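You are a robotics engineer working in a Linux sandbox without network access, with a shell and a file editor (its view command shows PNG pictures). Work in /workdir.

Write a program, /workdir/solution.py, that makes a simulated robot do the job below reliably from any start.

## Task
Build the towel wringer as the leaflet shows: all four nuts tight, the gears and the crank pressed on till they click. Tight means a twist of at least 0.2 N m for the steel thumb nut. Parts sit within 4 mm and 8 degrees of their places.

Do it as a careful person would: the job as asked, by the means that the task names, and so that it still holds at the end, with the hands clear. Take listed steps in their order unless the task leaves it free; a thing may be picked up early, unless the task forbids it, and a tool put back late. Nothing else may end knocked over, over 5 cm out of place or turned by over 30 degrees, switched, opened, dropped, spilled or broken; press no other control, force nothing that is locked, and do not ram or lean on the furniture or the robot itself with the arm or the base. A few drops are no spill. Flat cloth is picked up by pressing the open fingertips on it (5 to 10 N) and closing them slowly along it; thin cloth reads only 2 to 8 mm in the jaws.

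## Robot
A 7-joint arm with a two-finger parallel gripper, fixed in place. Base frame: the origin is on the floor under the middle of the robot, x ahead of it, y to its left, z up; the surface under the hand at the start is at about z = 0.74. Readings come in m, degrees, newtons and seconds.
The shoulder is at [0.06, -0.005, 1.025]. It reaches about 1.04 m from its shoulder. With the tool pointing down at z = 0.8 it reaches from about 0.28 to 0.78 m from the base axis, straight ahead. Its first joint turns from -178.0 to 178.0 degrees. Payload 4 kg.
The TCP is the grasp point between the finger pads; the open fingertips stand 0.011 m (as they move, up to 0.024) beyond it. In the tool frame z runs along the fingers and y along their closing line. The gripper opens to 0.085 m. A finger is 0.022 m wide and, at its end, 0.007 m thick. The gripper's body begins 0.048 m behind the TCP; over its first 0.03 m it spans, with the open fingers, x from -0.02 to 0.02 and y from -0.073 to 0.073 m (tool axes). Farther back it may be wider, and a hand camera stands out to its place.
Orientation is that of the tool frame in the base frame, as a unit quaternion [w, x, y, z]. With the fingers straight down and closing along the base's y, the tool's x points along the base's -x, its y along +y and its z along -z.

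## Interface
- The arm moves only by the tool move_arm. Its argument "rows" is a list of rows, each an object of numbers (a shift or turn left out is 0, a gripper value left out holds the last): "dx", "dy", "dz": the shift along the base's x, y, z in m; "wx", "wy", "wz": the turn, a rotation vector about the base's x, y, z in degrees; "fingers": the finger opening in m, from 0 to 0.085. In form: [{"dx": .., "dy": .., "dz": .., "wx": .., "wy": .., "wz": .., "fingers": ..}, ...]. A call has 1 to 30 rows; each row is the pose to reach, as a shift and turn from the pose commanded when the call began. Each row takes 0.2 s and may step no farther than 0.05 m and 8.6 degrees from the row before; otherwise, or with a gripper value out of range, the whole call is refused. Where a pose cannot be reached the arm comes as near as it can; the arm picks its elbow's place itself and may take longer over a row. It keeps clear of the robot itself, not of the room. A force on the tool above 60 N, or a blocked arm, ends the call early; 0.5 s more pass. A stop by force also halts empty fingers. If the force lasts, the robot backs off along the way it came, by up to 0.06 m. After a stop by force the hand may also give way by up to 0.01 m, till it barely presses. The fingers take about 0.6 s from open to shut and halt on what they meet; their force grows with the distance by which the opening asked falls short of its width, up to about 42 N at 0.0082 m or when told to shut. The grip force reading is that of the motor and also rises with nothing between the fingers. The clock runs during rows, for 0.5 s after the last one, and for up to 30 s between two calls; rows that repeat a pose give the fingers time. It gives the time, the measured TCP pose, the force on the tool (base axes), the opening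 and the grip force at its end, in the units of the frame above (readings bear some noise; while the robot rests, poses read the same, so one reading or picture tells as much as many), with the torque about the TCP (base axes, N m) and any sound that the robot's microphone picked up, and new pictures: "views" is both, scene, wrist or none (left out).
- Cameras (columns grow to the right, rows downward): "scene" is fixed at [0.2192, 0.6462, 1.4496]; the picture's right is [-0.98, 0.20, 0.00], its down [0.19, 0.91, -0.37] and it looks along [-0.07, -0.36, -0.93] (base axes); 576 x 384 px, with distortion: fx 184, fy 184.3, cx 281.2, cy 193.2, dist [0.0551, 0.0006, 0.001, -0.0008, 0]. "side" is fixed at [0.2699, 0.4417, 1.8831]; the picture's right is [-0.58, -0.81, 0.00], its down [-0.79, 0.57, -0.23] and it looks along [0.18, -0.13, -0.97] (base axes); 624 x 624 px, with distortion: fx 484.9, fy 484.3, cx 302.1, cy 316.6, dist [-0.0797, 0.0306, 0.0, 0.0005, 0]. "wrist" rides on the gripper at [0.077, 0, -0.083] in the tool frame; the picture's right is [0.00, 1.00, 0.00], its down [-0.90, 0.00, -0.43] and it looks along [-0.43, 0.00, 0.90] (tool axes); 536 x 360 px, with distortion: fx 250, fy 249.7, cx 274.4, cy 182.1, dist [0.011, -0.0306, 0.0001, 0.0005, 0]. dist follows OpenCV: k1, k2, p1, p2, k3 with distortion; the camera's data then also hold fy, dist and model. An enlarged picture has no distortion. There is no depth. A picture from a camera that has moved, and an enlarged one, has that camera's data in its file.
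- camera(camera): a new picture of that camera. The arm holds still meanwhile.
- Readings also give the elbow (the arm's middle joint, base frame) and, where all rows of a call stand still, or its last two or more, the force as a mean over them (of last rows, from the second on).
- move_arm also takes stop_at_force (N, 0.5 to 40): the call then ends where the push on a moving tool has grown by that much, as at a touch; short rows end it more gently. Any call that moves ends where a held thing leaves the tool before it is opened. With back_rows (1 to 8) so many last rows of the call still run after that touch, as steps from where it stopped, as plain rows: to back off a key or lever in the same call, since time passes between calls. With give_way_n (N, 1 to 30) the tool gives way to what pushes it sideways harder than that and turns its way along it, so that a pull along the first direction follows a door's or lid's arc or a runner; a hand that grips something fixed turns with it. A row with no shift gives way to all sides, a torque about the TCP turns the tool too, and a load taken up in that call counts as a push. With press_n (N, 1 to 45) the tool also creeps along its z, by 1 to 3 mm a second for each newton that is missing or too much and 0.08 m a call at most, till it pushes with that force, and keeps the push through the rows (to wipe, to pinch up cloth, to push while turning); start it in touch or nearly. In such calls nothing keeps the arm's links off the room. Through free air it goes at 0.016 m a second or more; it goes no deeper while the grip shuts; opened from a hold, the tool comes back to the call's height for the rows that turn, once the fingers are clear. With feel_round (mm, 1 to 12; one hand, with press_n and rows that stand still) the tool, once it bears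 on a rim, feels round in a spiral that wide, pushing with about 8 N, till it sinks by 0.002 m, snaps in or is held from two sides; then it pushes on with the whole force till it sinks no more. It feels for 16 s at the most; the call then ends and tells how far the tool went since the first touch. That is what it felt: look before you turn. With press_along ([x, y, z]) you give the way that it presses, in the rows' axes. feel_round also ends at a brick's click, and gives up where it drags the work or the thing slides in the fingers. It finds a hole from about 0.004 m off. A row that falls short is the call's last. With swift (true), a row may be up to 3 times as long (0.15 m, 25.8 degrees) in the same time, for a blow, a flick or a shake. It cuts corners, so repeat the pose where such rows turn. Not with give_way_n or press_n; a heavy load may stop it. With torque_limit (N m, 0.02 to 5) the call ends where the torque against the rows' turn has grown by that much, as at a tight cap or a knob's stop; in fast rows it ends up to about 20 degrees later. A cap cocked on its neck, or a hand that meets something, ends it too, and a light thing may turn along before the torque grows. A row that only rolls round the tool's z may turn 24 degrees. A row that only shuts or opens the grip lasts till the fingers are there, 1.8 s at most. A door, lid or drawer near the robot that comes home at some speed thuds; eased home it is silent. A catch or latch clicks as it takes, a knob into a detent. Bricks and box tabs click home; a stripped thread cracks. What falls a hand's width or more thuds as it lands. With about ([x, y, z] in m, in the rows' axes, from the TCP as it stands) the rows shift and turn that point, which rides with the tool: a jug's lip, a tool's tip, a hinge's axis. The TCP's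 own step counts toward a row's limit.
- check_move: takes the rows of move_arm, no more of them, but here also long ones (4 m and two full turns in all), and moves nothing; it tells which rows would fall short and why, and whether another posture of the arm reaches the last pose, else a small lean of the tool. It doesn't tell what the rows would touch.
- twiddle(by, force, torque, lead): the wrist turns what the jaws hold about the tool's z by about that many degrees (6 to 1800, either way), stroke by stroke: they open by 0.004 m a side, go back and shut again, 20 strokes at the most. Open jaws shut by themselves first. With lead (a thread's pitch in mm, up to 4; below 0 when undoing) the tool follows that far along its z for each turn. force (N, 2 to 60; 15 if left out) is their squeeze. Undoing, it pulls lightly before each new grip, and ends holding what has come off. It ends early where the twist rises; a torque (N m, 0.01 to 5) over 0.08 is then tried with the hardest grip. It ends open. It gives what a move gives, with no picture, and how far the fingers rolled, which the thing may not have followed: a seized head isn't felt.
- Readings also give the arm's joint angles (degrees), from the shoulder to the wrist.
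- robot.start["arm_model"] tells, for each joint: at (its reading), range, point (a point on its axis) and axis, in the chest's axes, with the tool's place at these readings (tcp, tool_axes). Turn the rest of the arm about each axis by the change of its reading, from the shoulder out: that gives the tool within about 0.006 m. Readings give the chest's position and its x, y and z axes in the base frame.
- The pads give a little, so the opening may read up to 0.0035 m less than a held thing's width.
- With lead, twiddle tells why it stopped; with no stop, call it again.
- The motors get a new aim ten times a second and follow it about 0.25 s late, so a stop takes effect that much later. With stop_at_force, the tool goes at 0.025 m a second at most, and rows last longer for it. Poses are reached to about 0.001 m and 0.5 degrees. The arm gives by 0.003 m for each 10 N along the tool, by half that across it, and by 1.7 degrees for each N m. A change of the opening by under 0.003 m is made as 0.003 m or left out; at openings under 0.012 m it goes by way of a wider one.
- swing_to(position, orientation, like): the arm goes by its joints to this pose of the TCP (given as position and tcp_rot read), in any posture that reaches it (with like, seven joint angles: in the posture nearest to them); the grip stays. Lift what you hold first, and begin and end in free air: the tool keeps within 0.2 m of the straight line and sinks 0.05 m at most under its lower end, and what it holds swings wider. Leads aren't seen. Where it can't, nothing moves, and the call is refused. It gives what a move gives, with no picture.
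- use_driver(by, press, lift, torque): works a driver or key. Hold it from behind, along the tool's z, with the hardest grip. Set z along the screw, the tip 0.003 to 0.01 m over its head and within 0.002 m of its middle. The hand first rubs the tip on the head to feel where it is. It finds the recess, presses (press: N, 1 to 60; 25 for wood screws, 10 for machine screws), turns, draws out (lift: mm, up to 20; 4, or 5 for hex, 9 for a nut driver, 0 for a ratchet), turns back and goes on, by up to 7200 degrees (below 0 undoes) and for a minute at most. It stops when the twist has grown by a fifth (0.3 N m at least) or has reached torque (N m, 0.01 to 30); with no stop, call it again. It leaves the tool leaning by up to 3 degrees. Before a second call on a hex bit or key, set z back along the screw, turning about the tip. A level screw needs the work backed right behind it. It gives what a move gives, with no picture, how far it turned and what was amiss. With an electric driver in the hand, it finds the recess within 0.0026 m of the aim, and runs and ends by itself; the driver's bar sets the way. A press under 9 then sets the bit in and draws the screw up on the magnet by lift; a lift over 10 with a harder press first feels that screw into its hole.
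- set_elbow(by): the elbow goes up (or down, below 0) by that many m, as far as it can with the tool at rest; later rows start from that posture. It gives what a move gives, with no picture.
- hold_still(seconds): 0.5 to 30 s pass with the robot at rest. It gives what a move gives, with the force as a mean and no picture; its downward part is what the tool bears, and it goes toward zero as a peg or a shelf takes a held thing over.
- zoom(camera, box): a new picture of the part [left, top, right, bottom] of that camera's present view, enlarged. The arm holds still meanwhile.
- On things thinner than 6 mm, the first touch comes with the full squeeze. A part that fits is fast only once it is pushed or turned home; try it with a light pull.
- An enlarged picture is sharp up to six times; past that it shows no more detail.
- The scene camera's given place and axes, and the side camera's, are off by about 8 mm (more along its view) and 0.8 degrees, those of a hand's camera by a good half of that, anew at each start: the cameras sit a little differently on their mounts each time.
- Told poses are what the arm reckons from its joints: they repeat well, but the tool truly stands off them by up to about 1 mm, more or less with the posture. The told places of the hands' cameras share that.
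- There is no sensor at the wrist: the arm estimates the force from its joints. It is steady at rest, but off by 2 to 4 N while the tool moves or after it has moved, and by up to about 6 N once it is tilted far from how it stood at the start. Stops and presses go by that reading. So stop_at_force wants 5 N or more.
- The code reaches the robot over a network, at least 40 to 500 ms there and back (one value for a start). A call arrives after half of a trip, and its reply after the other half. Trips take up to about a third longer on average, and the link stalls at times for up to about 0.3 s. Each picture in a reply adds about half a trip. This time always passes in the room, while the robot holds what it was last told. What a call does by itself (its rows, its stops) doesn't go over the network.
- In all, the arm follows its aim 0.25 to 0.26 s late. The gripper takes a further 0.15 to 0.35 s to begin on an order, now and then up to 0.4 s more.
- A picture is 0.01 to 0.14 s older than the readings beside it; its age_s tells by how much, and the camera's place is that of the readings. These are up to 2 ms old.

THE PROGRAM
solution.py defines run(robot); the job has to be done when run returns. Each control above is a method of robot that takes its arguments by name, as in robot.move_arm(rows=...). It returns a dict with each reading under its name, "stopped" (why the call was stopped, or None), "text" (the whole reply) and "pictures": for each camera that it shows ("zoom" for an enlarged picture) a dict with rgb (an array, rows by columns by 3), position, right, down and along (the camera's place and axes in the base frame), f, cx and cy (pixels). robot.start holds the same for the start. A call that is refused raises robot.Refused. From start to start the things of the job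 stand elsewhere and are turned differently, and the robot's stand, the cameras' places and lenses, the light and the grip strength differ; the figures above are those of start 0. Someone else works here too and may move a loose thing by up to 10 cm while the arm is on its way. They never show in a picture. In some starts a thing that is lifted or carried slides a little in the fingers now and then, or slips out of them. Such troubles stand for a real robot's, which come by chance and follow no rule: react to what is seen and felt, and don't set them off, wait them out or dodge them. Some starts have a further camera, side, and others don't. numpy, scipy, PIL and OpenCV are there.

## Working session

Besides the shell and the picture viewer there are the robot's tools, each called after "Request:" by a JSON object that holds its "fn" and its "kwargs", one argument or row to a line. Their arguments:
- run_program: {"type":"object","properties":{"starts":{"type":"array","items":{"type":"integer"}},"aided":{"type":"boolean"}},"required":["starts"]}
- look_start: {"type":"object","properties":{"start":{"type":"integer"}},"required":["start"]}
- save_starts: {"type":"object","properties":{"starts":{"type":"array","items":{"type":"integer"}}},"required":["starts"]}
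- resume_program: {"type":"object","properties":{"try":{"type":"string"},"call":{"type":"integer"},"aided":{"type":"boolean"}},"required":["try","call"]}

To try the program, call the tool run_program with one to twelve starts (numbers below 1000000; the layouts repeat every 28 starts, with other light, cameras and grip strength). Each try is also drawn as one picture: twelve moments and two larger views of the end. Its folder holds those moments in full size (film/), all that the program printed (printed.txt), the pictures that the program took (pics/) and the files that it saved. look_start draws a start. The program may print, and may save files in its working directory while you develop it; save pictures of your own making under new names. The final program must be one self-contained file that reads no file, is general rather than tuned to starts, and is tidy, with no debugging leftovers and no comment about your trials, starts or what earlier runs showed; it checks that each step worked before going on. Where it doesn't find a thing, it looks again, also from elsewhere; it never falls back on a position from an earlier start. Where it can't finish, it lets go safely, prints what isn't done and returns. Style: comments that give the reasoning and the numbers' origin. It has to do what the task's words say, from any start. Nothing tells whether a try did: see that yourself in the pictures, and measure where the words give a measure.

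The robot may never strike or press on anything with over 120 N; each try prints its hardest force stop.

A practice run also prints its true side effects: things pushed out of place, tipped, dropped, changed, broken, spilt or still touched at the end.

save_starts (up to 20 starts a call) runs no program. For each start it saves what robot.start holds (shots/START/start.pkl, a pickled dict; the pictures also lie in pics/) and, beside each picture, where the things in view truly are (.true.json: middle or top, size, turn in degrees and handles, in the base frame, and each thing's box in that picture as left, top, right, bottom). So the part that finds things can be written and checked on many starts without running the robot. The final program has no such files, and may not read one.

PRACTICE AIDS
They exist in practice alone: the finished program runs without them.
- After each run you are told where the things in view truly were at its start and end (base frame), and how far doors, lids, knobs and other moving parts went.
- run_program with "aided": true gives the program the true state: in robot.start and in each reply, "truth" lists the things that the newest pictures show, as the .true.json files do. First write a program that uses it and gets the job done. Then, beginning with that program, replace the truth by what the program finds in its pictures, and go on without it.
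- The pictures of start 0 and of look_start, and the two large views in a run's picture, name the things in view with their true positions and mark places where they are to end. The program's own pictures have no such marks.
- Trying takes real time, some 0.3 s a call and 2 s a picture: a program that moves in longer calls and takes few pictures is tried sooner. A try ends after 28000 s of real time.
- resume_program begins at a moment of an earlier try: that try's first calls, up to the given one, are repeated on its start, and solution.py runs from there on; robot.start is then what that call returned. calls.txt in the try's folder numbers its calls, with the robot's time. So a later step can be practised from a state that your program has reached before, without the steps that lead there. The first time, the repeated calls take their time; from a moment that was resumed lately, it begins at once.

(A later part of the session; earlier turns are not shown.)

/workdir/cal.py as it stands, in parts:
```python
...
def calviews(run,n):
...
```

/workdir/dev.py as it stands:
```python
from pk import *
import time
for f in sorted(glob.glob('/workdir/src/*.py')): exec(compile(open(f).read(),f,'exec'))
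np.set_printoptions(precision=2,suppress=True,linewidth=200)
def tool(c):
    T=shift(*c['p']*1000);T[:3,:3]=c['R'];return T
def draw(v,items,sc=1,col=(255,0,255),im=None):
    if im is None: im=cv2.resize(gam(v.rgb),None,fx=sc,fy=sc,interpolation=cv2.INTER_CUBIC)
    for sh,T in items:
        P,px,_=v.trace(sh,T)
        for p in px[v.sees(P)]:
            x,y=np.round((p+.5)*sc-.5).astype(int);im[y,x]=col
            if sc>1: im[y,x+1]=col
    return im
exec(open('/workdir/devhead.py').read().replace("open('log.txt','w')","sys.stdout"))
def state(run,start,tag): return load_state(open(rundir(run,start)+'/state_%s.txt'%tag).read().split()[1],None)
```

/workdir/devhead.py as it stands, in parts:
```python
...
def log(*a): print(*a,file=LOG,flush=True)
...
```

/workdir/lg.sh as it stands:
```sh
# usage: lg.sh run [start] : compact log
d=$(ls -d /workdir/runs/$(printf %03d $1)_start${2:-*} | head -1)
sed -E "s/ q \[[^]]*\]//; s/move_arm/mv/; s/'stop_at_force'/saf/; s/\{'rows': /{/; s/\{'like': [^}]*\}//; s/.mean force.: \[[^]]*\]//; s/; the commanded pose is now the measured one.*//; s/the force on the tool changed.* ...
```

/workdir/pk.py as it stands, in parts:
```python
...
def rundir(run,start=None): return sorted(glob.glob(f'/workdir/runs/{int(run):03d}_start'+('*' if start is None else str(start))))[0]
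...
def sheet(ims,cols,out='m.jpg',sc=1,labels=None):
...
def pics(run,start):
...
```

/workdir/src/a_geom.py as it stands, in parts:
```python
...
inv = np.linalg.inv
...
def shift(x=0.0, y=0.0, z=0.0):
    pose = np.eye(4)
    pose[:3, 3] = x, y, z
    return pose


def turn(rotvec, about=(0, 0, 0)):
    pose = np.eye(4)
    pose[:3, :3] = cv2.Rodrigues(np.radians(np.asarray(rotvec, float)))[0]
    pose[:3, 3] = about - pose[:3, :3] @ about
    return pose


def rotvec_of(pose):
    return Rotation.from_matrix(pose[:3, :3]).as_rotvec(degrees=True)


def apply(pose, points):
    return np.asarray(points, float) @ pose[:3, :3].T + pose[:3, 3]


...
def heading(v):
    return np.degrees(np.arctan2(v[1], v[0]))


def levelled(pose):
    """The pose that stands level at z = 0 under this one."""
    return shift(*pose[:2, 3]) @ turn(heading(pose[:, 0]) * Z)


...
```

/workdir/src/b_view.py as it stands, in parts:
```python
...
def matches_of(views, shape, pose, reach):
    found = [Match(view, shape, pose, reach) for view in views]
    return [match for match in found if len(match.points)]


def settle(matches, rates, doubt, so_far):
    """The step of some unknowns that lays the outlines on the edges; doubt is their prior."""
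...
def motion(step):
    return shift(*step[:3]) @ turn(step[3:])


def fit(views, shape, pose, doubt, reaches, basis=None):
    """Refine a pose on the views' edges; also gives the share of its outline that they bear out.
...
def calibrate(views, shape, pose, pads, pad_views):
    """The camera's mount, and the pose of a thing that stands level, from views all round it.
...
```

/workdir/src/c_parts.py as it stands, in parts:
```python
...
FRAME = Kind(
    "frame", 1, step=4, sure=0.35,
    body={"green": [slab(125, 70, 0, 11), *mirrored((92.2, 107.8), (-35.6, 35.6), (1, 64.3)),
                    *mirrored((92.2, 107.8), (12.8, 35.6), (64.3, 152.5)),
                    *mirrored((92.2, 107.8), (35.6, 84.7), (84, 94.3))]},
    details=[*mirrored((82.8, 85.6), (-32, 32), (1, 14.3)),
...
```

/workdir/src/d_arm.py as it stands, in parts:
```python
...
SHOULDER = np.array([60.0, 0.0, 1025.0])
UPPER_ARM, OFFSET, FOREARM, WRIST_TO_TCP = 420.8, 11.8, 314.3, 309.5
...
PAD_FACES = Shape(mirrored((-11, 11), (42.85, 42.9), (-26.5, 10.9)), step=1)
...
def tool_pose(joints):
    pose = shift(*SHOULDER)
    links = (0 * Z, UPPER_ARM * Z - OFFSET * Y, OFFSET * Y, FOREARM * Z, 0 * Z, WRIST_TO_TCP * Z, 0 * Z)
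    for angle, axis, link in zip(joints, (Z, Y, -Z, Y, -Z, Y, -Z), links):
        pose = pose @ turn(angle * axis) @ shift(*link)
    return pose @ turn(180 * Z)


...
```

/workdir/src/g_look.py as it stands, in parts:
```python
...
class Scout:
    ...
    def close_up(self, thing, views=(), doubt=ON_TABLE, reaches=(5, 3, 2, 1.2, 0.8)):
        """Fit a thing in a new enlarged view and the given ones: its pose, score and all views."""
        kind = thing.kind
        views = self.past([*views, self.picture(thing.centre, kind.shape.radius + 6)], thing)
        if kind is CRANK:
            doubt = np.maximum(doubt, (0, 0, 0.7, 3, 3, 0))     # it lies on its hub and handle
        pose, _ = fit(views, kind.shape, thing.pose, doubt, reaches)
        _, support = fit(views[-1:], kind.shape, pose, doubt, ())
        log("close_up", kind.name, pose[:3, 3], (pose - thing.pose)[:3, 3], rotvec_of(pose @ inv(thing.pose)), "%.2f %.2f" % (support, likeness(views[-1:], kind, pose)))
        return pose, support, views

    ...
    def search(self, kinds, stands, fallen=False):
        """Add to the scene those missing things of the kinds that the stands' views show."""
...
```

```bash
cd /workdir && W=170 sh lg.sh 32 66 | sed -n 240,280p; grep -n mount runs/032_start66/log.txt; cat > t.py <<'E'
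exec(open('dev.py').read())
P=pics(32,66)
for i,c in enumerate(P):
    if 140<c['call']<170:
        f=[t for t in (c['truth'] or []) if 'frame' in t['name']]
        print(i,c['call'],c['name'],f and {k:v for k,v in f[0].items() if k in('centre','turn','turn_deg','yaw')} or '', f and list(f[0]))
E
python t.py
```

```text
slide [ -24.07 -106.6 0. ] [ 0. 0. 55.] []
 #138 mv {1} t 345.6 [451.5 -82.9 807.1] F [0.1, -1.4, -1.8] w 85.1 0.0 {}
route 1 250.0
 #139 mv {11} t 348.8 [450.7 -82.8 989.7] F [1.0, -1.0, -1.1] w 85.1 0.0 
 #140 swing_to t 351.9 [483.3 281.6 989.6] F [0.4, -1.5, -2.0] w 85.1 0.0 
 #141 mv {3, saf: 15} t 354.0 [483. 280.4 962.5] F [1.1, -0.3, 0.6] w 85.1 0.0 
 #142 camera pic 76
frame [0. 1.79] [0.02] 0.59 687
 #143 mv {4, saf: 15} t 357.6 [483.6 282. 918. ] F [-1.7, -0.5, 0.4] w 85.1 0.1 
 #144 camera pic 77
frame [-0.24 -0.28] [0.02] 0.60 649
 #145 mv {2, saf: 15} t 359.5 [483.7 282.1 918.2] F [-1.7, -0.5, -0.2] w 85.1 0.1 
 #146 mv {9, saf: 7} t 362.2 [483.2 281.9 903.8] F [-0.8, -0.4, 0.2] w 85.1 0.0 
feel [ -0. -0. -15.] left 0.5
 #147 mv {1} t 364.1 [483. 282.8 904.4] F [-1.3, 2.4, 2.2] w 72.2 40.2 {}
 #148 mv {30} t 371.0 [438.1 278.8 901.8] F [16.5, -0.6, -0.8] w 72.2 39.3 
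 #149 mv {30} t 377.9 [403.8 254.3 901.9] F [-1.4, 7.0, -1.0] w 72.2 38.9 
 #150 mv {30} t 384.8 [411.8 196.6 902.2] F [-14.6, 2.9, 3.0] w 72.2 39.5 
 #151 mv {30} t 391.6 [439.4 143.6 902.3] F [-16.1, 1.6, 1.2] w 72.2 39.7 
 #152 mv {30} t 398.5 [479.2 101. 901.6] F [-17.6, -1.6, 1.2] w 72.2 39.6 
 #153 mv {10} t 401.4 [491. 91.4 901.2] F [-14.9, -1.1, 1.1] w 72.2 39.7 {}
 #154 mv {1} t 403.7 [491.1 91.2 901.1] F [0.3, 1.2, -1.2] w 85.1 0.1 {}
 #155 mv {6, saf: 15} t 407.6 [501.2 93. 973.4] F [0.4, 0.3, -2.5] w 85.1 0.0 
route 1 233.97409396676085
 #156 swing_to t 410.7 [ 487.5 285.9 1075.5] F [2.5, -0.5, -3.2] w 85.1 0.0 
 #157 camera pic 78
 #158 mv {10} t 414.0 [ 572.1 50.7 1075.2] F [0.5, 0.8, -1.5] w 85.1 0.0 
 #159 camera pic 79
frame again [ 3.96 1.37 -0. ] [ 0. -0. 2.08] 0.4100106036972873
 #160 mv {2} t 425.0 [ 571.9 51.1 1075.5] F [0.4, 0.8, -1.4] w 85.1 0.1 {}
 #161 camera pic 80
 #162 zoom pic 81
 #163 zoom pic 82
 #164 mv {10} t 429.4 [ 487.6 286.3 1074.8] F [2.9, 0.6, -0.4] w 85.1 0.0 
 #165 camera pic 83
 #166 zoom pic 84
 #167 zoom pic 85
frame fine [-0.67 0.13 -0.64] [ 0. -0. -0.02] 0.3302369222611048
== checkpoint handy call 167 real 1038
take bearing block 1.4 [ 578.83 -208.18 752.37] [ 0. 0. 39.05] [ 0. 0. -1.] 14.0 16
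 #168 mv {1} t 435.9 [ 487.7 285.9 1074.9] F [2.9, 0.5, -0.3] w 37.7 0.1 {}
29:mount [-1.26 -5.38 -4.18] [ 0.  -0.4 -0.3] [584.02 281.33 739.37] -179.7896664540039 0.4138284028504614 10
1118:  #671 move_arm {'rows': 14, 'torque_limit': 0.45} t 1798.6 [515.3  78.1 954.8] F [2.5, -0.6, 0.6] w 25.2 39.3 q [-29, 44, -70, 90, 42, 76, 75] stopped in row 3: the torque grew by the amount asked; the commanded pose is now the measured one {'stopped in row 3': 'the torque grew by the amount asked; the commanded pose is now the measured one'}
76 142 camera {'centre': [0.585, 0.282, 0.841], 'yaw': -1.0} ['name', 'centre', 'size', 'yaw', 'tilt', 'foot_top_z']
77 144 camera {'centre': [0.585, 0.282, 0.841], 'yaw': -1.0} ['name', 'centre', 'size', 'yaw', 'tilt', 'foot_top_z']
78 157 camera {'centre': [0.547, 0.176, 0.841], 'yaw': 56.0} ['name', 'centre', 'size', 'yaw', 'tilt', 'foot_top_z']
79 159 camera {'centre': [0.547, 0.176, 0.841], 'yaw': 56.0} ['name', 'centre', 'size', 'yaw', 'tilt', 'foot_top_z']
80 161 camera {'centre': [0.547, 0.176, 0.841], 'yaw': 56.0} ['name', 'centre', 'size', 'yaw', 'tilt', 'foot_top_z']
81 162 zoom {'centre': [0.547, 0.176, 0.841], 'yaw': 56.0} ['name', 'centre', 'size', 'yaw', 'tilt', 'foot_top_z']
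82 163 zoom {'centre': [0.547, 0.176, 0.841], 'yaw': 56.0} ['name', 'centre', 'size', 'yaw', 'tilt', 'foot_top_z']
83 165 camera {'centre': [0.547, 0.176, 0.841], 'yaw': 56.0} ['name', 'centre', 'size', 'yaw', 'tilt', 'foot_top_z']
84 166 zoom {'centre': [0.547, 0.176, 0.841], 'yaw': 56.0} ['name', 'centre', 'size', 'yaw', 'tilt', 'foot_top_z']
85 167 zoom {'centre': [0.547, 0.176, 0.841], 'yaw': 56.0} ['name', 'centre', 'size', 'yaw', 'tilt', 'foot_top_z']
```

```bash
cd /workdir && grep mount runs/03[012]_start*/log.txt | sed -E 's/ +/ /g; s/([0-9]\.[0-9]{2})[0-9]+/\1/g' ; cat cal.py; W=170 sh lg.sh 32 66 | sed -n 1,30p
```

```text
runs/030_start25/log.txt:mount [ 1.23 -1.68 4.49] [ 0.11 0.03 -0.06] [572.64 187.32 740.11] 88.60 0.59 10
runs/030_start3/log.txt:mount [-1.47 -3.22 4.03] [ 0.59 0.19 -0.53] [ 662.24 -236.83 740.26] 148.58 0.54 10
runs/030_start6/log.txt:mount [ 6.81 0.21 -2.55] [-0.03 -0.48 0.26] [376.45 548.4 739.92] 43.58 0.51 10
runs/030_start6/log.txt: #553 move_arm {'rows': 14, 'torque_limit': 0.45} t 1287.4 [382.8 282.4 954.8] F [0.6, -2.5, 1.0] w 24.9 36.1 q [20, 25, -30, 97, 13, 62, 43] stopped in row 6: the torque grew by the amount asked; the commanded pose is now the measured one {'stopped in row 6': 'the torque grew by the amount asked; the commanded pose is now the measured one'}
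runs/030_start6/log.txt: #617 move_arm {'rows': 14, 'torque_limit': 0.45} t 1462.9 [326.5 278.1 955.2] F [-1.4, -1.9, 0.6] w 24.1 35.6 q [-4, 47, -88, 104, 48, 79, 62] stopped in row 4: the torque grew by the amount asked; the commanded pose is now the measured one {'stopped in row 4': 'the torque grew by the amount asked; the commanded pose is now the measured one'}
runs/031_start25/log.txt:mount [ 1.39 -1.62 4.48] [ 0.12 0.01 -0.05] [572.63 187.35 740.02] 88.57 0.59 10
runs/031_start25/log.txt: #489 move_arm {'rows': 14, 'torque_limit': 0.45} t 1147.1 [598.5 87.3 955.2] F [0.5, -0.6, 1.0] w 25.2 42.3 q [-9, 41, -35, 71, 22, 75, 66] stopped in row 5: the torque grew by the amount asked; the commanded pose is now the measured one {'stopped in row 5': 'the torque grew by the amount asked; the commanded pose is now the measured one'}
runs/031_start3/log.txt:mount [-1.52 -3.27 3.68] [ 0.59 0.19 -0.49] [ 662.17 -236.78 740.52] 148.52 0.55 10
runs/031_start30/log.txt:mount [0.85 2.4 1.97] [-0.18 0.11 0.69] [301.13 553.56 740.31] 134.02 0.53 10
runs/031_start33/log.txt:mount [ 3.85 1.31 -0.85] [0.26 0.12 0.29] [396.79 479.22 739.9 ] 104.56 0.48 10
runs/031_start43/log.txt:mount [ 3.99 -2.45 7.37] [-0.36 -0.11 0.37] [346.94 430.97 740.11] 134.88 0.58 10
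runs/031_start45/log.txt:mount [ 2.94 3.73 -5.1 ] [-0.16 0.08 -0.11] [525.58 80.38 740.21] 85.11 0.57 10
runs/031_start45/log.txt: #467 move_arm {'rows': 14, 'torque_limit': 0.45} t 1029.9 [544.8 -21.7 955.2] F [0.6, -2.0, 0.0] w 24.9 37.5 q [-20, 31, -27, 85, 15, 67, 51] stopped in row 6: the torque grew by the amount asked; the commanded pose is now the measured one {'stopped in row 6': 'the torque grew by the amount asked; the commanded pose is now the measured one'}
runs/031_start45/log.txt: #530 move_arm {'rows': 14, 'torque_limit': 0.45} t 1201.9 [488.9 -17.1 955.2] F [0.8, -1.3, 0.3] w 24.1 37.7 q [-36, 30, -50, 96, 25, 66, 41] stopped in row 6: the torque grew by the amount asked; the commanded pose is now the measured one {'stopped in row 6': 'the torque grew by the amount asked; the commanded pose is now the measured one'}
runs/031_start45/log.txt: #617 move_arm {'rows': 14, 'torque_limit': 0.45} t 1423.8 [561.3 178.5 955.4] F [2.8, -1.4, 0.0] w 24.1 37.2 q [2, 38, -32, 75, 20, 73, 61] stopped in row 5: the torque grew by the amount asked; the commanded pose is now the measured one {'stopped in row 5': 'the torque grew by the amount asked; the commanded pose is now the measured one'}
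runs/031_start45/log.txt: #688 move_arm {'rows': 14, 'torque_limit': 0.45} t 1630.3 [505.8 180.9 955.1] F [0.1, -1.0, -0.1] w 24.4 38.0 q [-5, 35, -45, 86, 26, 69, 57] stopped in row 4: the torque grew by the amount asked; the commanded pose is now the measured one {'stopped in row 4': 'the torque grew by the amount asked; the commanded pose is now the measured one'}
runs/032_start52/log.txt:mount [-1.96 -1.4 -6.4 ] [ 0.11 -0.2 -0.02] [617.08 220.3 740.04] 4.53 0.57 10
runs/032_start52/log.txt: #507 move_arm {'rows': 14, 'torque_limit': 0.45} t 1297.2 [454.3 233.9 954.8] F [2.5, -2.6, -3.1] w 24.1 35.4 q [5, 31, -39, 91, 21, 66, 48] stopped in row 5: the torque grew by the amount asked; the commanded pose is now the measured one {'stopped in row 5': 'the torque grew by the amount asked; the commanded pose is now the measured one'}
runs/032_start52/log.txt: #570 move_arm {'rows': 14, 'torque_limit': 0.45} t 1492.1 [465.4 290.3 955.2] F [1.3, 0.7, -2.8] w 24.1 35.5 q [18, 33, -29, 83, 17, 68, 56] stopped in row 5: the torque grew by the amount asked; the commanded pose is now the measured one {'stopped in row 5': 'the torque grew by the amount asked; the commanded pose is now the measured one'}
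runs/032_start52/log.txt: #635 move_arm {'rows': 14, 'torque_limit': 0.45} t 1700.3 [649.6 196.9 955.1] F [-1.4, 0.0, -2.2] w 24.8 35.5 q [3, 54, -46, 49, 36, 88, 95] stopped in row 3: the torque grew by the amount asked; the commanded pose is now the measured one {'stopped in row 3': 'the torque grew by the amount asked; the commanded pose is now the measured one'}
runs/032_start52/log.txt: #700 move_arm {'rows': 14, 'torque_limit': 0.45} t 1920.0 [660.9 251.5 954.9] F [-1.6, -1.9, -2.3] w 24.1 35.8 q [15, 56, -27, 38, 22, 90, 97] stopped in row 4: the torque grew by the amount asked; the commanded pose is now the measured one {'stopped in row 4': 'the torque grew by the amount asked; the commanded pose is now the measured one'}
runs/032_start54/log.txt:mount [-3.15 3.54 6.15] [0.03 0.24 0.15] [502.94 91.56 739.81] 87.78 0.56 10
runs/032_start56/log.txt:mount [ 4.34 -2.74 -0.49] [ 0.29 -0.75 -0.13] [518.91 270.91 739.94] 93.94 0.55 10
runs/032_start57/log.txt:mount [-2.27 -0.34 0.64] [-0.16 -0.3 -0.19] [652.58 197.51 740.09] 80.55 0.58 10
runs/032_start60/log.txt:mount [ 2.62 -1.01 0.75] [ 0.24 -0.12 0.29] [ 654.61 -259.72 739.83] 28.22 0.59 10
runs/032_start60/log.txt: #519 move_arm {'rows': 14, 'torque_limit': 0.45} t 1098.4 [ 481.7 -292.4 954.7] F [0.0, 1.3, 0.7] w 24.1 30.7 q [-56, 37, -37, 79, 23, 71, 55] stopped in row 5: the torque grew by the amount asked; the commanded pose is now the measured one {'stopped in row 5': 'the torque grew by the amount asked; the commanded pose is now the measured one'}
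runs/032_start61/log.txt:mount [-5.49 0.07 -1.52] [-0.41 -0.64 0.44] [397.66 478.65 740.06] 104.61 0.57 10
runs/032_start61/log.txt: #517 move_arm {'rows': 14, 'torque_limit': 0.45} t 1103.5 [443.9 398.6 955. ] F [-1.0, 0.8, -0.4] w 24.1 35.5 q [36, 39, -20, 70, 12, 73, 59] stopped in row 5: the torque grew by the amount asked; the commanded pose is now the measured one {'stopped in row 5': 'the torque grew by the amount asked; the commanded pose is now the measured one'}
runs/032_start63/log.txt:mount [ 4.76 -3.15 -6.45] [ 0.04 0.02 -0.11] [617.45 182.23 740.29] 138.17 0.52 10
runs/032_start63/log.txt: #510 move_arm {'rows': 14, 'torque_limit': 0.45} t 1297.3 [504.7 223.6 956.2] F [3.3, -0.5, 2.0] w 24.1 34.4 q [-7, 45, -64, 82, 40, 78, 82] stopped in row 3: the torque grew by the amount asked; the commanded pose is now the measured one {'stopped in row 3': 'the torque grew by the amount asked; the commanded pose is now the measured one'}
runs/032_start64/log.txt:mount [ 1.5 -2.27 1.31] [-0.14 0.16 -0.21] [582.46 231.52 739.86] 90.42 0.54 10
runs/032_start64/log.txt: #477 move_arm {'rows': 14, 'torque_limit': 0.45} t 1191.0 [611.6 132.4 954.6] F [-2.3, 2.3, -1.1] w 25.5 28.9 q [-6, 46, -42, 66, 29, 79, 86] stopped in row 4: the torque grew by the amount asked; the commanded pose is now the measured one {'stopped in row 4': 'the torque grew by the amount asked; the commanded pose is now the measured one'}
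runs/032_start66/log.txt:mount [-1.26 -5.38 -4.18] [ 0. -0.4 -0.3] [584.02 281.33 739.37] -179.78 0.41 10
runs/032_start66/log.txt: #671 move_arm {'rows': 14, 'torque_limit': 0.45} t 1798.6 [515.3 78.1 954.8] F [2.5, -0.6, 0.6] w 25.2 39.3 q [-29, 44, -70, 90, 42, 76, 75] stopped in row 3: the torque grew by the amount asked; the commanded pose is now the measured one {'stopped in row 3': 'the torque grew by the amount asked; the commanded pose is now the measured one'}
runs/032_start68/log.txt:mount [-1.88 1.19 3.18] [-0.07 -0.4 0.06] [334.23 548.62 740.33] 50.33 0.49 10
runs/032_start68/log.txt: #575 move_arm {'rows': 14, 'torque_limit': 0.45} t 1269.8 [389.1 353.2 955.5] F [2.2, 0.5, 1.1] w 25.3 36.0 q [15, 39, -55, 85, 32, 73, 66] stopped in row 4: the torque grew by the amount asked; the commanded pose is now the measured one {'stopped in row 4': 'the torque grew by the amount asked; the commanded pose is now the measured one'}
runs/032_start71/log.txt:mount [-0.69 2.85 -6.62] [0.78 0.11 1.23] [345.3 430.17 740.22] 134.77 0.55 10
runs/032_start71/log.txt: #458 move_arm {'rows': 14, 'torque_limit': 0.45} t 1004.1 [436.3 380. 956.1] F [1.3, 1.4, -1.7] w 24.8 41.3 q [23, 41, -41, 74, 26, 74, 75] stopped in row 4: the torque grew by the amount asked; the commanded pose is now the measured one {'stopped in row 4': 'the torque grew by the amount asked; the commanded pose is now the measured one'}
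runs/032_start71/log.txt: #523 move_arm {'rows': 14, 'torque_limit': 0.45} t 1187.8 [396.4 340.9 955.5] F [1.6, -1.6, -0.8] w 24.0 42.1 q [29, 30, -25, 87, 13, 66, 45] stopped in row 6: the torque grew by the amount asked; the commanded pose is now the measured one {'stopped in row 6': 'the torque grew by the amount asked; the commanded pose is now the measured one'}
runs/032_start71/log.txt: #588 move_arm {'rows': 14, 'torque_limit': 0.45} t 1373.1 [294.1 521.7 955.5] F [-1.3, 0.0, -0.1] w 24.4 41.6 q [44, 48, -50, 64, 35, 82, 86] stopped in row 4: the torque grew by the amount asked; the commanded pose is now the measured one {'stopped in row 4': 'the torque grew by the amount asked; the commanded pose is now the measured one'}
runs/032_start76/log.txt:mount [-0.58 -0.31 3.36] [-0.27 -0.18 -0.17] [360.56 544.14 739.39] 135.11 0.48 10
runs/032_start76/log.txt: #491 move_arm {'rows': 14, 'torque_limit': 0.45} t 1046.7 [437.8 501.3 955.2] F [-1.9, 1.0, 0.7] w 25.2 29.4 q [42, 52, -32, 48, 24, 85, 88] stopped in row 4: the torque grew by the amount asked; the commanded pose is now the measured one {'stopped in row 4': 'the torque grew by the amount asked; the commanded pose is now the measured one'}
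from dev import *
import re
def calviews(run,n):
    P=pics(run,n);w=state(run,n,'survey');L=open(rundir(run,n)+'/log.txt').read().split('\n')
    k=[i for i,l in enumerate(L) if l.startswith('mount')][0]
    I=[int(l.split()[-1]) for l in L[:k] if ' zoom pic' in l];views=[];pads=[]
    for j,i in enumerate(I):
        v=View(P[i],np.eye(4),w.white)
        if j%3==0: pads.append((v,tool(P[i])))
        else: v.hand=hand_bodies(tool(P[i]),85)[:1];views.append(v)
    return w,views,pads
 #1 camera pic 0
 #2 mv {1} t 1.4 [ 296.6 351.1 1063.2] F [0.1, -0.1, 0.0] w 85.1 0.1 {}
 #3 swing_to t 8.7 [ 528.8 218.8 1075.6] F [-0.2, 1.3, -2.6] w 85.1 0.1 
 #4 camera pic 1
frame 0.412653
 #5 swing_to t 12.8 [ 318.3 447.9 1075.6] F [1.4, -0.3, -0.3] w 85.1 0.0 
 #6 camera pic 2
frame 0.412653
 #7 swing_to t 18.0 [ 406.2 333.2 1070.3] F [2.0, 0.2, -1.2] w 85.1 0.0 
 #8 zoom pic 3
 #9 zoom pic 4
 #10 zoom pic 5
 #11 swing_to t 23.7 [ 511.6 275. 1053.4] F [0.8, 0.3, -1.4] w 85.1 0.0 
 #12 zoom pic 6
 #13 zoom pic 7
 #14 zoom pic 8
 #15 swing_to t 31.9 [ 533.2 250.1 1048.9] F [0.7, 0.9, -2.3] w 85.1 0.1 
 #16 zoom pic 9
 #17 zoom pic 10
 #18 zoom pic 11
 #19 swing_to t 37.5 [ 530.9 97.4 1071.2] F [2.0, 1.9, -2.7] w 85.1 0.1 
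 #20 zoom pic 12
 #21 zoom pic 13
 #22 zoom pic 14
 #23 swing_to t 43.4 [ 542. 217.7 1052.6] F [1.7, -0.3, -2.0] w 85.1 0.1 
 #24 zoom pic 15
 #25 zoom pic 16
 #26 zoom pic 17
mount [-1.26 -5.38 -4.18] [ 0. -0.4 -0.3] [584.02 281.33 739.37] -179.7896664540039 0.4138284028504614 10
route 1 313.226620493718
```

```bash
cd /workdir && cat > t.py <<'E'
exec(open('cal.py').read().replace('from dev import *',"exec(open('dev.py').read())"))
for run,n in ((32,66),(32,76),(32,68),(31,33)):
    w,views,pads=calviews(run,n)
    P=pics(run,n);tr=[t for t in P[4]['truth'] if 'frame' in t['name']][0]
    print(n,tr['centre'],tr['yaw'])
    p0=shift(z=740)@levelled(w.scene.frame.pose)
    for d in ((0,0,0),(0,0,2),(0,0,-2),(6,0,0),(-6,0,0),(0,6,0),(0,-6,0)):
        t0=time.time()
        for v in views+[v for v,_ in pads]: v.pose=v.told.copy()
        m,p=calibrate(views,FRAME.shape,p0@shift(d[0],d[1])@turn(d[2]*Z),PAD_FACES,pads)
        p,s=fit(views,FRAME.shape,p,(1,1,.1,.02,.02,1),(1,))
        print('  ',d,m[:3,3],rotvec_of(m),p[:3,3],'%.2f %.3f %.1fs'%(heading(p[:,0]),s,time.time()-t0))
E
python t.py
```

```text
66 [0.585, 0.282, 0.841] -1.0
   (0, 0, 0) [-1.27 -5.37 -4.18] [ 0.   -0.39 -0.31] [584.03 281.33 739.37] -179.78 0.414 2.3s
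   (0, 0, 2) [-1.27 -5.38 -4.18] [ 0.   -0.39 -0.31] [584.03 281.33 739.37] -179.79 0.414 2.0s
   (0, 0, -2) [-1.26 -5.38 -4.18] [ 0.   -0.39 -0.3 ] [584.02 281.33 739.37] -179.79 0.414 2.1s
   (6, 0, 0) [-1.26 -5.38 -4.18] [ 0.  -0.4 -0.3] [584.03 281.34 739.37] -179.79 0.414 2.1s
   (-6, 0, 0) [-1.26 -5.39 -4.18] [ 0.  -0.4 -0.3] [584.03 281.34 739.37] -179.79 0.414 2.1s
   (0, 6, 0) [-1.26 -5.38 -4.18] [ 0.   -0.39 -0.3 ] [584.02 281.33 739.37] -179.79 0.414 2.1s
   (0, -6, 0) [-1.27 -5.38 -4.18] [ 0.   -0.39 -0.31] [584.03 281.33 739.37] -179.78 0.414 2.3s
76 [0.36, 0.544, 0.841] -45.0
   (0, 0, 0) [-0.58 -0.31  3.36] [-0.27 -0.18 -0.17] [360.56 544.14 739.39] 135.12 0.485 2.4s
   (0, 0, 2) [-0.58 -0.31  3.36] [-0.27 -0.18 -0.17] [360.56 544.14 739.39] 135.12 0.485 2.1s
   (0, 0, -2) [-0.58 -0.31  3.36] [-0.27 -0.18 -0.17] [360.56 544.14 739.39] 135.12 0.485 2.3s
   (6, 0, 0) [-0.58 -0.31  3.36] [-0.27 -0.18 -0.17] [360.56 544.14 739.39] 135.11 0.485 2.4s
   (-6, 0, 0) [-0.58 -0.31  3.36] [-0.27 -0.18 -0.17] [360.56 544.14 739.39] 135.12 0.485 2.4s
   (0, 6, 0) [-0.58 -0.31  3.36] [-0.27 -0.18 -0.17] [360.56 544.14 739.39] 135.11 0.485 2.3s
   (0, -6, 0) [-0.58 -0.31  3.36] [-0.27 -0.18 -0.17] [360.56 544.14 739.39] 135.12 0.485 2.3s
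68 [0.335, 0.549, 0.841] -130.0
   (0, 0, 0) [-1.88  1.19  3.18] [-0.07 -0.4   0.06] [334.23 548.62 740.33] 50.33 0.490 3.1s
   (0, 0, 2) [-1.88  1.19  3.18] [-0.07 -0.4   0.05] [334.23 548.62 740.34] 50.33 0.490 2.5s
   (0, 0, -2) [-1.88  1.19  3.18] [-0.07 -0.4   0.06] [334.23 548.62 740.34] 50.33 0.490 2.3s
   (6, 0, 0) [-1.88  1.19  3.18] [-0.07 -0.4   0.06] [334.23 548.62 740.34] 50.33 0.490 2.2s
   (-6, 0, 0) [-1.88  1.19  3.18] [-0.07 -0.4   0.05] [334.23 548.62 740.34] 50.33 0.490 2.2s
   (0, 6, 0) [-1.88  1.19  3.18] [-0.07 -0.4   0.05] [334.23 548.62 740.34] 50.33 0.490 2.2s
   (0, -6, 0) [-1.88  1.19  3.18] [-0.07 -0.4   0.06] [334.23 548.62 740.34] 50.33 0.490 2.1s
33 [0.397, 0.479, 0.841] -75.0
   (0, 0, 0) [ 3.85  1.31 -0.85] [0.26 0.12 0.29] [396.79 479.22 739.9 ] 104.57 0.481 2.1s
   (0, 0, 2) [ 3.85  1.31 -0.85] [0.26 0.12 0.29] [396.79 479.22 739.9 ] 104.57 0.481 2.2s
   (0, 0, -2) [ 3.85  1.31 -0.85] [0.26 0.12 0.29] [396.79 479.22 739.9 ] 104.57 0.481 2.3s
   (6, 0, 0) [ 3.85  1.31 -0.85] [0.26 0.12 0.29] [396.79 479.22 739.9 ] 104.57 0.481 2.4s
   (-6, 0, 0) [ 3.85  1.31 -0.85] [0.26 0.12 0.29] [396.79 479.22 739.9 ] 104.57 0.481 2.3s
   (0, 6, 0) [ 3.85  1.31 -0.85] [0.26 0.12 0.29] [396.79 479.22 739.9 ] 104.57 0.481 2.2s
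   (0, -6, 0) [ 3.85  1.31 -0.85] [0.26 0.12 0.29] [396.79 479.22 739.9 ] 104.57 0.481 2.4s
```

```bash
cd /workdir && cat > t.py <<'E'
exec(open('cal.py').read().replace('from dev import *',"exec(open('dev.py').read())"))
w,views,pads=calviews(32,66)
p0=shift(z=740)@levelled(w.scene.frame.pose)
m,p=calibrate(views,FRAME.shape,p0,PAD_FACES,pads)
for v in views:
    q,s=fit([v],FRAME.shape,p,(.01,)*6,())
    q2,s2=fit([v],FRAME.shape,p,(3,3,3,1,1,1),(4,3,2,1))
    print('%.2f %.2f'%(s,s2),(q2-p)[:3,3],rotvec_of(q2@inv(p)),v.grain)
sheet([draw(v,[(FRAME.shape,p)]) for v in views[:6]],3)
E
python t.py
```

```text
0.26 0.49 [ 2.2   0.07 -1.54] [-0.3  -0.18  0.11] 1.6129907
0.28 0.53 [ 1.25  0.51 -0.72] [-0.31  0.03  0.1 ] 1.8990633
0.37 0.53 [ 0.83 -0.36 -1.85] [-0.47 -0.17 -0.17] 1.5584521
0.43 0.55 [ 0.71 -0.09 -1.06] [-0.54  0.14 -0.24] 1.7353306
0.52 0.56 [-0.07 -0.1  -1.82] [-0.06 -0.1   0.04] 1.6733011
0.52 0.57 [ 0.21 -0.3  -1.09] [-0.03 -0.03  0.06] 1.6477829
0.44 0.54 [ 0.94 -0.36 -0.49] [-0.45 -0.62 -0.31] 1.5734899
0.36 0.56 [ 0.13 -0.16 -0.82] [-0.47 -0.3  -0.28] 1.4492595
0.46 0.57 [ 0.17  0.46 -2.43] [0.12 0.05 0.05] 1.4558147
0.50 0.57 [-0.01  0.07 -1.25] [0.04 0.27 0.06] 1.6221538
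```

View /workdir/m.jpg

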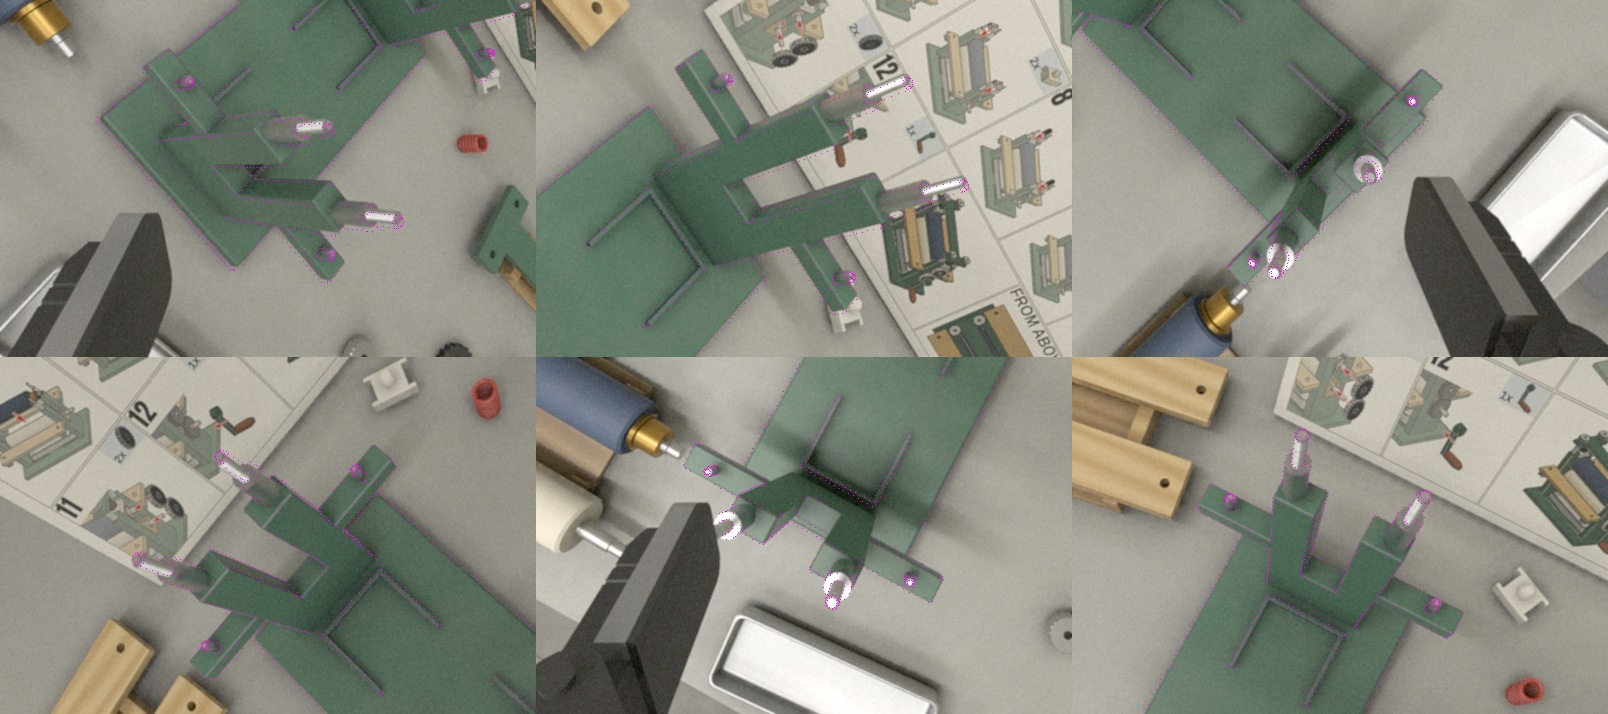

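```bash
cd /workdir && cat > t.py <<'E'
exec(open('cal.py').read().replace('from dev import *',"exec(open('dev.py').read())"))
def calib(views, shape, pose, pads, pad_views,zd):
    doubt = np.array([6, 6, 12, 0.6, 0.6, 0.6, 20, 20, zd, 0.01, 0.01, 5])
    start, moved = pose, np.zeros(12)
    for v in views+[v for v,_ in pad_views]: v.pose=v.told.copy()
    for reach in (16, 12, 8, 6, 4,4, 3,3, 2,2, 1.5, 1, 1, 1):
        matches = matches_of(views, shape, pose, reach)
        rates = [np.hstack([-m.rates(m.view.pose), m.rates(start @ shift(*moved[6:9]))]) for m in matches]
        for view, tool in pad_views if reach <= 4 else ():
            for match in 4 * matches_of([view], pads, tool, reach / 2):
                matches.append(match)
                rates.append(np.pad(-match.rates(view.pose), ((0, 0), (0, 6))))
        moved = moved + settle(matches, rates, doubt, moved)
        mount, pose = motion(moved[:6]), start @ motion(moved[6:])
        for view in views + [view for view, _ in pad_views]:
            view.pose = view.told @ mount
    return mount, pose
for run,n in ((32,66),(32,76),(32,68),(31,33),(32,57),(32,63)):
    w,views,pads=calviews(run,n)
    P=pics(run,n);tr=[t for t in P[4]['truth'] if 'frame' in t['name']][0]
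    print(n,tr['centre'],tr['yaw'])
    p0=shift(z=740)@levelled(w.scene.frame.pose)
    for usepad,zd in ((1,.3),(1,3),(0,.3),(0,3)):
        m,p=calib(views,FRAME.shape,p0,PAD_FACES,pads*usepad,zd)
        p,s=fit(views,FRAME.shape,p,(1,1,.1,.02,.02,1),(1,))
        for v,_ in pads: v.pose=v.told@m
        ps=[fit([v],PAD_FACES,T,(.01,)*6,())[1] for v,T in pads]
        print('  ',usepad,zd,m[:3,3],rotvec_of(m),p[:3,3],'%.2f %.3f'%(heading(p[:,0]),s),np.array(ps))
E
python t.py
```

```text
66 [0.585, 0.282, 0.841] -1.0
   1 0.3 [-1.27 -5.38 -4.18] [ 0.   -0.39 -0.31] [584.02 281.33 739.37] -179.78 0.413 [0.51 0.53 0.51 0.5  0.55]
   1 3 [-1.29 -5.38 -4.16] [ 0.   -0.39 -0.32] [584.14 281.34 738.89] -179.77 0.417 [0.52 0.53 0.51 0.5  0.55]
   0 0.3 [-0.8  -6.87 -6.2 ] [-0.21 -0.46  0.02] [583.98 281.32 740.06] 179.89 0.446 [0.3  0.26 0.22 0.44 0.39]
   0 3 [-0.76 -6.87 -6.14] [-0.21 -0.47  0.01] [583.99 281.33 740.01] 179.89 0.446 [0.3  0.26 0.23 0.44 0.38]
76 [0.36, 0.544, 0.841] -45.0
   1 0.3 [-0.58 -0.31  3.36] [-0.27 -0.18 -0.17] [360.56 544.14 739.39] 135.12 0.485 [0.63 0.59 0.61 0.57 0.73]
   1 3 [-0.49 -0.32  3.39] [-0.27 -0.21 -0.14] [360.54 544.19 738.98] 135.08 0.490 [0.63 0.59 0.61 0.57 0.73]
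   0 0.3 [-0.19  0.43  4.18] [-0.15 -0.25 -0.33] [360.71 544.18 738.79] 135.28 0.521 [0.53 0.46 0.5  0.56 0.52]
   0 3 [-0.35  0.43  5.08] [-0.14 -0.22 -0.28] [360.85 544.34 738.05] 135.25 0.534 [0.47 0.42 0.46 0.4  0.44]
68 [0.335, 0.549, 0.841] -130.0
   1 0.3 [-1.88  1.19  3.18] [-0.07 -0.4   0.06] [334.23 548.62 740.34] 50.33 0.490 [0.67 0.5  0.7  0.52 0.36]
   1 3 [-1.86  1.19  3.17] [-0.07 -0.4   0.06] [334.21 548.59 740.58] 50.32 0.491 [0.67 0.51 0.7  0.52 0.36]
   0 0.3 [-1.42  2.12  2.67] [ 0.08 -0.47  0.07] [334.19 548.49 740.64] 50.34 0.507 [0.49 0.51 0.51 0.39 0.34]
   0 3 [-0.98  2.17  1.63] [ 0.08 -0.54 -0.1 ] [334.14 548.29 741.7 ] 50.53 0.517 [0.32 0.27 0.28 0.27 0.3 ]
33 [0.397, 0.479, 0.841] -75.0
   1 0.3 [ 3.85  1.31 -0.85] [0.26 0.12 0.29] [396.79 479.22 739.9 ] 104.57 0.481 [0.6  0.57 0.64 0.61 0.5 ]
   1 3 [ 3.85  1.31 -0.85] [0.26 0.12 0.29] [396.8  479.22 739.84] 104.57 0.481 [0.6  0.57 0.64 0.61 0.5 ]
   0 0.3 [ 3.2   0.82 -1.51] [0.17 0.21 0.26] [396.65 479.22 740.25] 104.57 0.492 [0.36 0.38 0.4  0.33 0.62]
   0 3 [ 3.19  0.79 -1.62] [0.17 0.21 0.27] [396.62 479.2  740.35] 104.56 0.493 [0.36 0.38 0.4  0.33 0.58]
57 [0.653, 0.197, 0.841] -100.0
   1 0.3 [-2.27 -0.34  0.64] [-0.16 -0.3  -0.19] [652.58 197.51 740.09] 80.55 0.582 [0.67 0.51 0.64 0.68 0.7 ]
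   1 3 [-2.27 -0.34  0.64] [-0.16 -0.3  -0.19] [652.58 197.51 740.11] 80.55 0.582 [0.67 0.51 0.64 0.68 0.7 ]
   0 0.3 [-2.5   0.21  0.97] [-0.07 -0.25 -0.03] [652.63 197.51 739.92] 80.40 0.590 [0.51 0.51 0.54 0.53 0.52]
   0 3 [-2.5   0.21  0.99] [-0.07 -0.25 -0.02] [652.64 197.51 739.9 ] 80.39 0.590 [0.51 0.5  0.54 0.53 0.52]
63 [0.618, 0.182, 0.841] 138.0
   1 0.3 [ 4.76 -3.15 -6.45] [ 0.04  0.02 -0.11] [617.45 182.23 740.29] 138.17 0.527 [0.39 0.58 0.61 0.63 0.59]
   1 3 [ 4.75 -3.15 -6.45] [ 0.04  0.02 -0.11] [617.44 182.23 740.35] 138.17 0.527 [0.39 0.59 0.61 0.63 0.59]
   0 0.3 [ 5.1  -2.95 -6.48] [ 0.07 -0.03 -0.17] [617.45 182.22 740.25] 138.24 0.525 [0.24 0.52 0.58 0.44 0.61]
   0 3 [ 4.89 -3.04 -6.71] [ 0.05  0.01 -0.09] [617.42 182.18 740.46] 138.16 0.528 [0.34 0.62 0.6  0.54 0.59]
```

```bash
cd /workdir && cat > t.py <<'E'
exec(open('cal.py').read().replace('from dev import *',"exec(open('dev.py').read())"))
LINKS=(0 * Z, UPPER_ARM * Z - OFFSET * Y, OFFSET * Y, FOREARM * Z, 0 * Z, WRIST_TO_TCP * Z, 0 * Z)
AX=(Z, Y, -Z, Y, -Z, Y, -Z)
def frames(q):
    pose=shift(*SHOULDER);F=[]
    for a,ax,l in zip(q,AX,LINKS):
        F.append(pose);pose=pose@turn(a*ax)@shift(*l)
    return F
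def calib(views, Q, shape, pose, pads, pad_views,jd,fd):
    doubt = np.array([6, 6, 12, 0.6, 0.6, 0.6, 20, 20, .3, 0.01, 0.01, 5]+[jd]*7+[fd])
    start, moved = pose, np.zeros(20)
    al=views+[v for v,_ in pad_views]
    for v in al:
        v.pose=v.told.copy()
        if not hasattr(v,'f0'): v.f0=v.focal.copy()
        v.focal=v.f0.copy()
    for reach in (16, 12, 8, 6, 4,4, 3,3, 2,2, 1.5, 1, 1, 1):
        matches = matches_of(views, shape, pose, reach);rates=[]
        for m in matches:
            q=Q[views.index(m.view)]
            J=np.column_stack([-m.rates(F)[:,3:]@ax for F,ax in zip(frames(q),AX)])
            loc=apply(inv(m.view.pose),m.points);sl=m.slopes@m.view.pose[:3,:3]
            fr=np.sum(loc[:,:2]*sl[:,:2],1)/100
            rates.append(np.column_stack([-m.rates(m.view.pose), m.rates(start @ shift(*moved[6:9])),J,fr]))
        for view, tool in pad_views if reach <= 4 else ():
            for m in 4 * matches_of([view], pads, tool, reach / 2):
                matches.append(m)
                loc=apply(inv(m.view.pose),m.points);sl=m.slopes@m.view.pose[:3,:3]
                rates.append(np.column_stack([np.pad(-m.rates(view.pose), ((0, 0), (0, 13))),np.sum(loc[:,:2]*sl[:,:2],1)/100]))
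        moved = moved + settle(matches, rates, doubt, moved)
        mount, pose = motion(moved[:6]), start @ motion(moved[6:12])
        for view,q in zip(views,Q): view.pose = tool_pose(q+moved[12:19])@inv(tool_pose(q))@view.told @ mount
        for view,_ in pad_views: view.pose=view.told@mount
        for v in al: v.focal=v.f0*(1+moved[19]/100)
    return mount, pose,moved[12:]
for run,n in ((32,66),(32,76),(32,68),(31,33),(32,57),(32,63)):
    w,views,pads=calviews(run,n)
    L=open(rundir(run,n)+'/log.txt').read().split('\n');Q=[]
    for l in L:
        if l.startswith('mount'):break
        m=re.search(r' q (\[[^]]*\])',l)
        if m:q=np.array(eval(m[1]),float)
        if ' zoom pic' in l:Q.append(q)
    Q=[q for j,q in enumerate(Q) if j%3]
    P=pics(run,n);tr=[t for t in P[4]['truth'] if 'frame' in t['name']][0]
    print(n,tr['centre'],tr['yaw'])
    p0=shift(z=740)@levelled(w.scene.frame.pose)
    for jd,fd in ((.001,.001),(.15,.001),(.001,1),(.15,1),(.5,.001)):
        m,p,e=calib(views,Q,FRAME.shape,p0,PAD_FACES,pads,jd,fd)
        p,s=fit(views,FRAME.shape,p,(1,1,.1,.02,.02,1),(1,))
        ps=[fit([v],PAD_FACES,T,(.01,)*6,())[1] for v,T in pads]
        print('  ',jd,fd,m[:3,3],rotvec_of(m),p[:3,3],'%.2f %.3f'%(heading(p[:,0]),s),'%.2f'%np.mean(ps),e)
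E
python t.py
```

```text
66 [0.585, 0.282, 0.841] -1.0
   0.001 0.001 [-1.26 -5.38 -4.18] [ 0.  -0.4 -0.3] [584.03 281.34 739.37] -179.79 0.414 0.52 [-0. -0. -0. -0. -0. -0. -0. -0.]
   0.15 0.001 [-0.5  -7.54 -4.63] [-0.33 -0.52  0.62] [585.77 280.1  739.97] 179.14 0.514 0.55 [ 0.   -0.11  0.25 -0.04 -0.13  0.04  0.11 -0.  ]
   0.001 1 [-1.37 -5.38 -3.41] [-0.01 -0.37 -0.35] [583.95 281.19 740.04] -179.75 0.431 0.52 [ 0.   -0.   -0.   -0.   -0.   -0.   -0.   -0.71]
   0.15 1 [-1.39 -5.56 -3.41] [-0.08 -0.33 -0.29] [584.47 279.91 740.13] 179.70 0.493 0.52 [ 0.   -0.09  0.22  0.03 -0.14  0.04 -0.29 -0.65]
   0.5 0.001 [-0.44 -7.53 -4.63] [-0.32 -0.54  0.63] [586.37 278.88 740.03] 179.06 0.517 0.55 [ 0.03 -0.13  0.41 -0.02 -0.14  0.03  0.19 -0.  ]
76 [0.36, 0.544, 0.841] -45.0
   0.001 0.001 [-0.58 -0.31  3.36] [-0.27 -0.18 -0.17] [360.55 544.13 739.38] 135.11 0.486 0.62 [-0. -0. -0.  0. -0.  0.  0.  0.]
   0.15 0.001 [-0.42 -0.37  3.38] [-0.31 -0.26 -0.16] [360.14 544.31 740.15] 135.13 0.577 0.62 [-0.    0.   -0.   -0.1  -0.08  0.11  0.09  0.  ]
   0.001 1 [-0.61 -0.3   3.08] [-0.26 -0.17 -0.19] [360.64 544.2  739.05] 135.13 0.498 0.63 [ 0.   -0.   -0.    0.   -0.    0.    0.    0.29]
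   0.15 1 [-0.42  0.9   4.59] [-0.15 -0.26 -0.69] [359.28 543.75 740.02] 135.63 0.547 0.53 [-0.    0.03 -0.06 -0.02 -0.05  0.08  0.02 -0.59]
   0.5 0.001 [-0.37 -0.37  3.38] [-0.31 -0.28 -0.14] [360.2  544.4  740.16] 135.15 0.577 0.63 [-0.    0.02 -0.   -0.13 -0.08  0.12  0.13  0.  ]
68 [0.335, 0.549, 0.841] -130.0
   0.001 0.001 [-1.88  1.2   3.18] [-0.07 -0.4   0.06] [334.23 548.62 740.33] 50.33 0.490 0.55 [-0. -0. -0. -0. -0. -0. -0. -0.]
   0.15 0.001 [-1.88  1.26  3.16] [-0.02 -0.41  0.04] [333.91 549.47 739.91] 50.31 0.565 0.55 [-0.    0.07 -0.01 -0.01 -0.07 -0.07 -0.04  0.  ]
   0.001 1 [-1.85  1.2   3.33] [-0.07 -0.41  0.07] [334.19 548.59 740.45] 50.33 0.493 0.55 [-0.   -0.   -0.   -0.   -0.   -0.   -0.   -0.16]
   0.15 1 [-1.88  1.27  3.12] [-0.02 -0.41  0.04] [333.92 549.52 739.89] 50.31 0.565 0.55 [-0.    0.06 -0.02 -0.01 -0.07 -0.07 -0.04  0.05]
   0.5 0.001 [-1.91  1.26  3.16] [-0.02 -0.39  0.03] [333.91 549.48 739.89] 50.29 0.565 0.55 [-0.    0.07 -0.02 -0.02 -0.07 -0.07 -0.07  0.  ]
33 [0.397, 0.479, 0.841] -75.0
   0.001 0.001 [ 3.85  1.31 -0.85] [0.26 0.12 0.29] [396.8  479.22 739.9 ] 104.57 0.481 0.58 [ 0. -0.  0. -0.  0. -0. -0. -0.]
   0.15 0.001 [ 3.77  1.33 -0.86] [0.27 0.17 0.29] [397.78 479.25 740.05] 104.58 0.545 0.58 [ 0.   -0.01  0.02 -0.07  0.09  0.04 -0.01  0.  ]
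   0.001 1 [ 3.86  1.31 -0.71] [0.25 0.12 0.29] [396.74 479.21 740.03] 104.56 0.485 0.58 [ 0.   -0.    0.   -0.    0.   -0.   -0.   -0.15]
   0.15 1 [ 3.76  1.34 -0.99] [0.28 0.17 0.3 ] [397.97 479.42 739.95] 104.57 0.545 0.58 [ 0.   -0.01  0.03 -0.1   0.09  0.04 -0.02  0.14]
   0.5 0.001 [ 3.76  1.33 -0.86] [0.27 0.17 0.29] [397.88 479.36 740.06] 104.59 0.546 0.58 [ 0.01  0.02  0.03 -0.11  0.09  0.06 -0.02  0.  ]
57 [0.653, 0.197, 0.841] -100.0
   0.001 0.001 [-2.27 -0.34  0.64] [-0.16 -0.3  -0.19] [652.58 197.51 740.09] 80.55 0.582 0.64 [-0.  0. -0. -0. -0. -0. -0.  0.]
   0.15 0.001 [-2.28 -0.36  0.65] [-0.17 -0.3  -0.19] [652.97 196.57 740.09] 80.43 0.593 0.64 [ 0.    0.01  0.11 -0.01 -0.04  0.   -0.03  0.  ]
   0.001 1 [-2.27 -0.34  0.61] [-0.16 -0.3  -0.18] [652.59 197.51 740.07] 80.55 0.582 0.64 [-0.   -0.   -0.   -0.   -0.   -0.   -0.    0.03]
   0.15 1 [-2.29 -0.35  0.62] [-0.17 -0.29 -0.2 ] [653.02 196.58 740.07] 80.43 0.593 0.64 [ 0.    0.01  0.11 -0.01 -0.04  0.   -0.04  0.03]
   0.5 0.001 [-2.3  -0.36  0.65] [-0.17 -0.29 -0.2 ] [653.05 196.35 740.1 ] 80.40 0.593 0.64 [ 0.01  0.01  0.14 -0.01 -0.04  0.   -0.05  0.  ]
63 [0.618, 0.182, 0.841] 138.0
   0.001 0.001 [ 4.76 -3.15 -6.45] [ 0.04  0.02 -0.11] [617.45 182.24 740.29] 138.17 0.527 0.56 [-0. -0. -0. -0. -0. -0. -0. -0.]
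   0.15 0.001 [ 4.77 -3.13 -6.44] [ 0.05  0.01 -0.11] [617.86 181.92 740.12] 138.12 0.542 0.56 [ 0.    0.02  0.06 -0.03 -0.04 -0.    0.01 -0.  ]
   0.001 1 [ 4.76 -3.16 -6.33] [ 0.03  0.02 -0.11] [617.43 182.21 740.4 ] 138.17 0.529 0.56 [ 0.    0.   -0.   -0.   -0.   -0.   -0.   -0.11]
   0.15 1 [ 4.8  -3.13 -6.5 ] [ 0.05  0.   -0.11] [617.92 182.   740.11] 138.13 0.542 0.56 [ 0.    0.02  0.05 -0.04 -0.04  0.    0.03  0.05]
   0.5 0.001 [ 4.76 -3.13 -6.43] [ 0.05  0.02 -0.12] [618.01 181.57 740.12] 138.07 0.542 0.56 [ 0.01  0.03  0.1  -0.04 -0.04  0.    0.   -0.  ]
```

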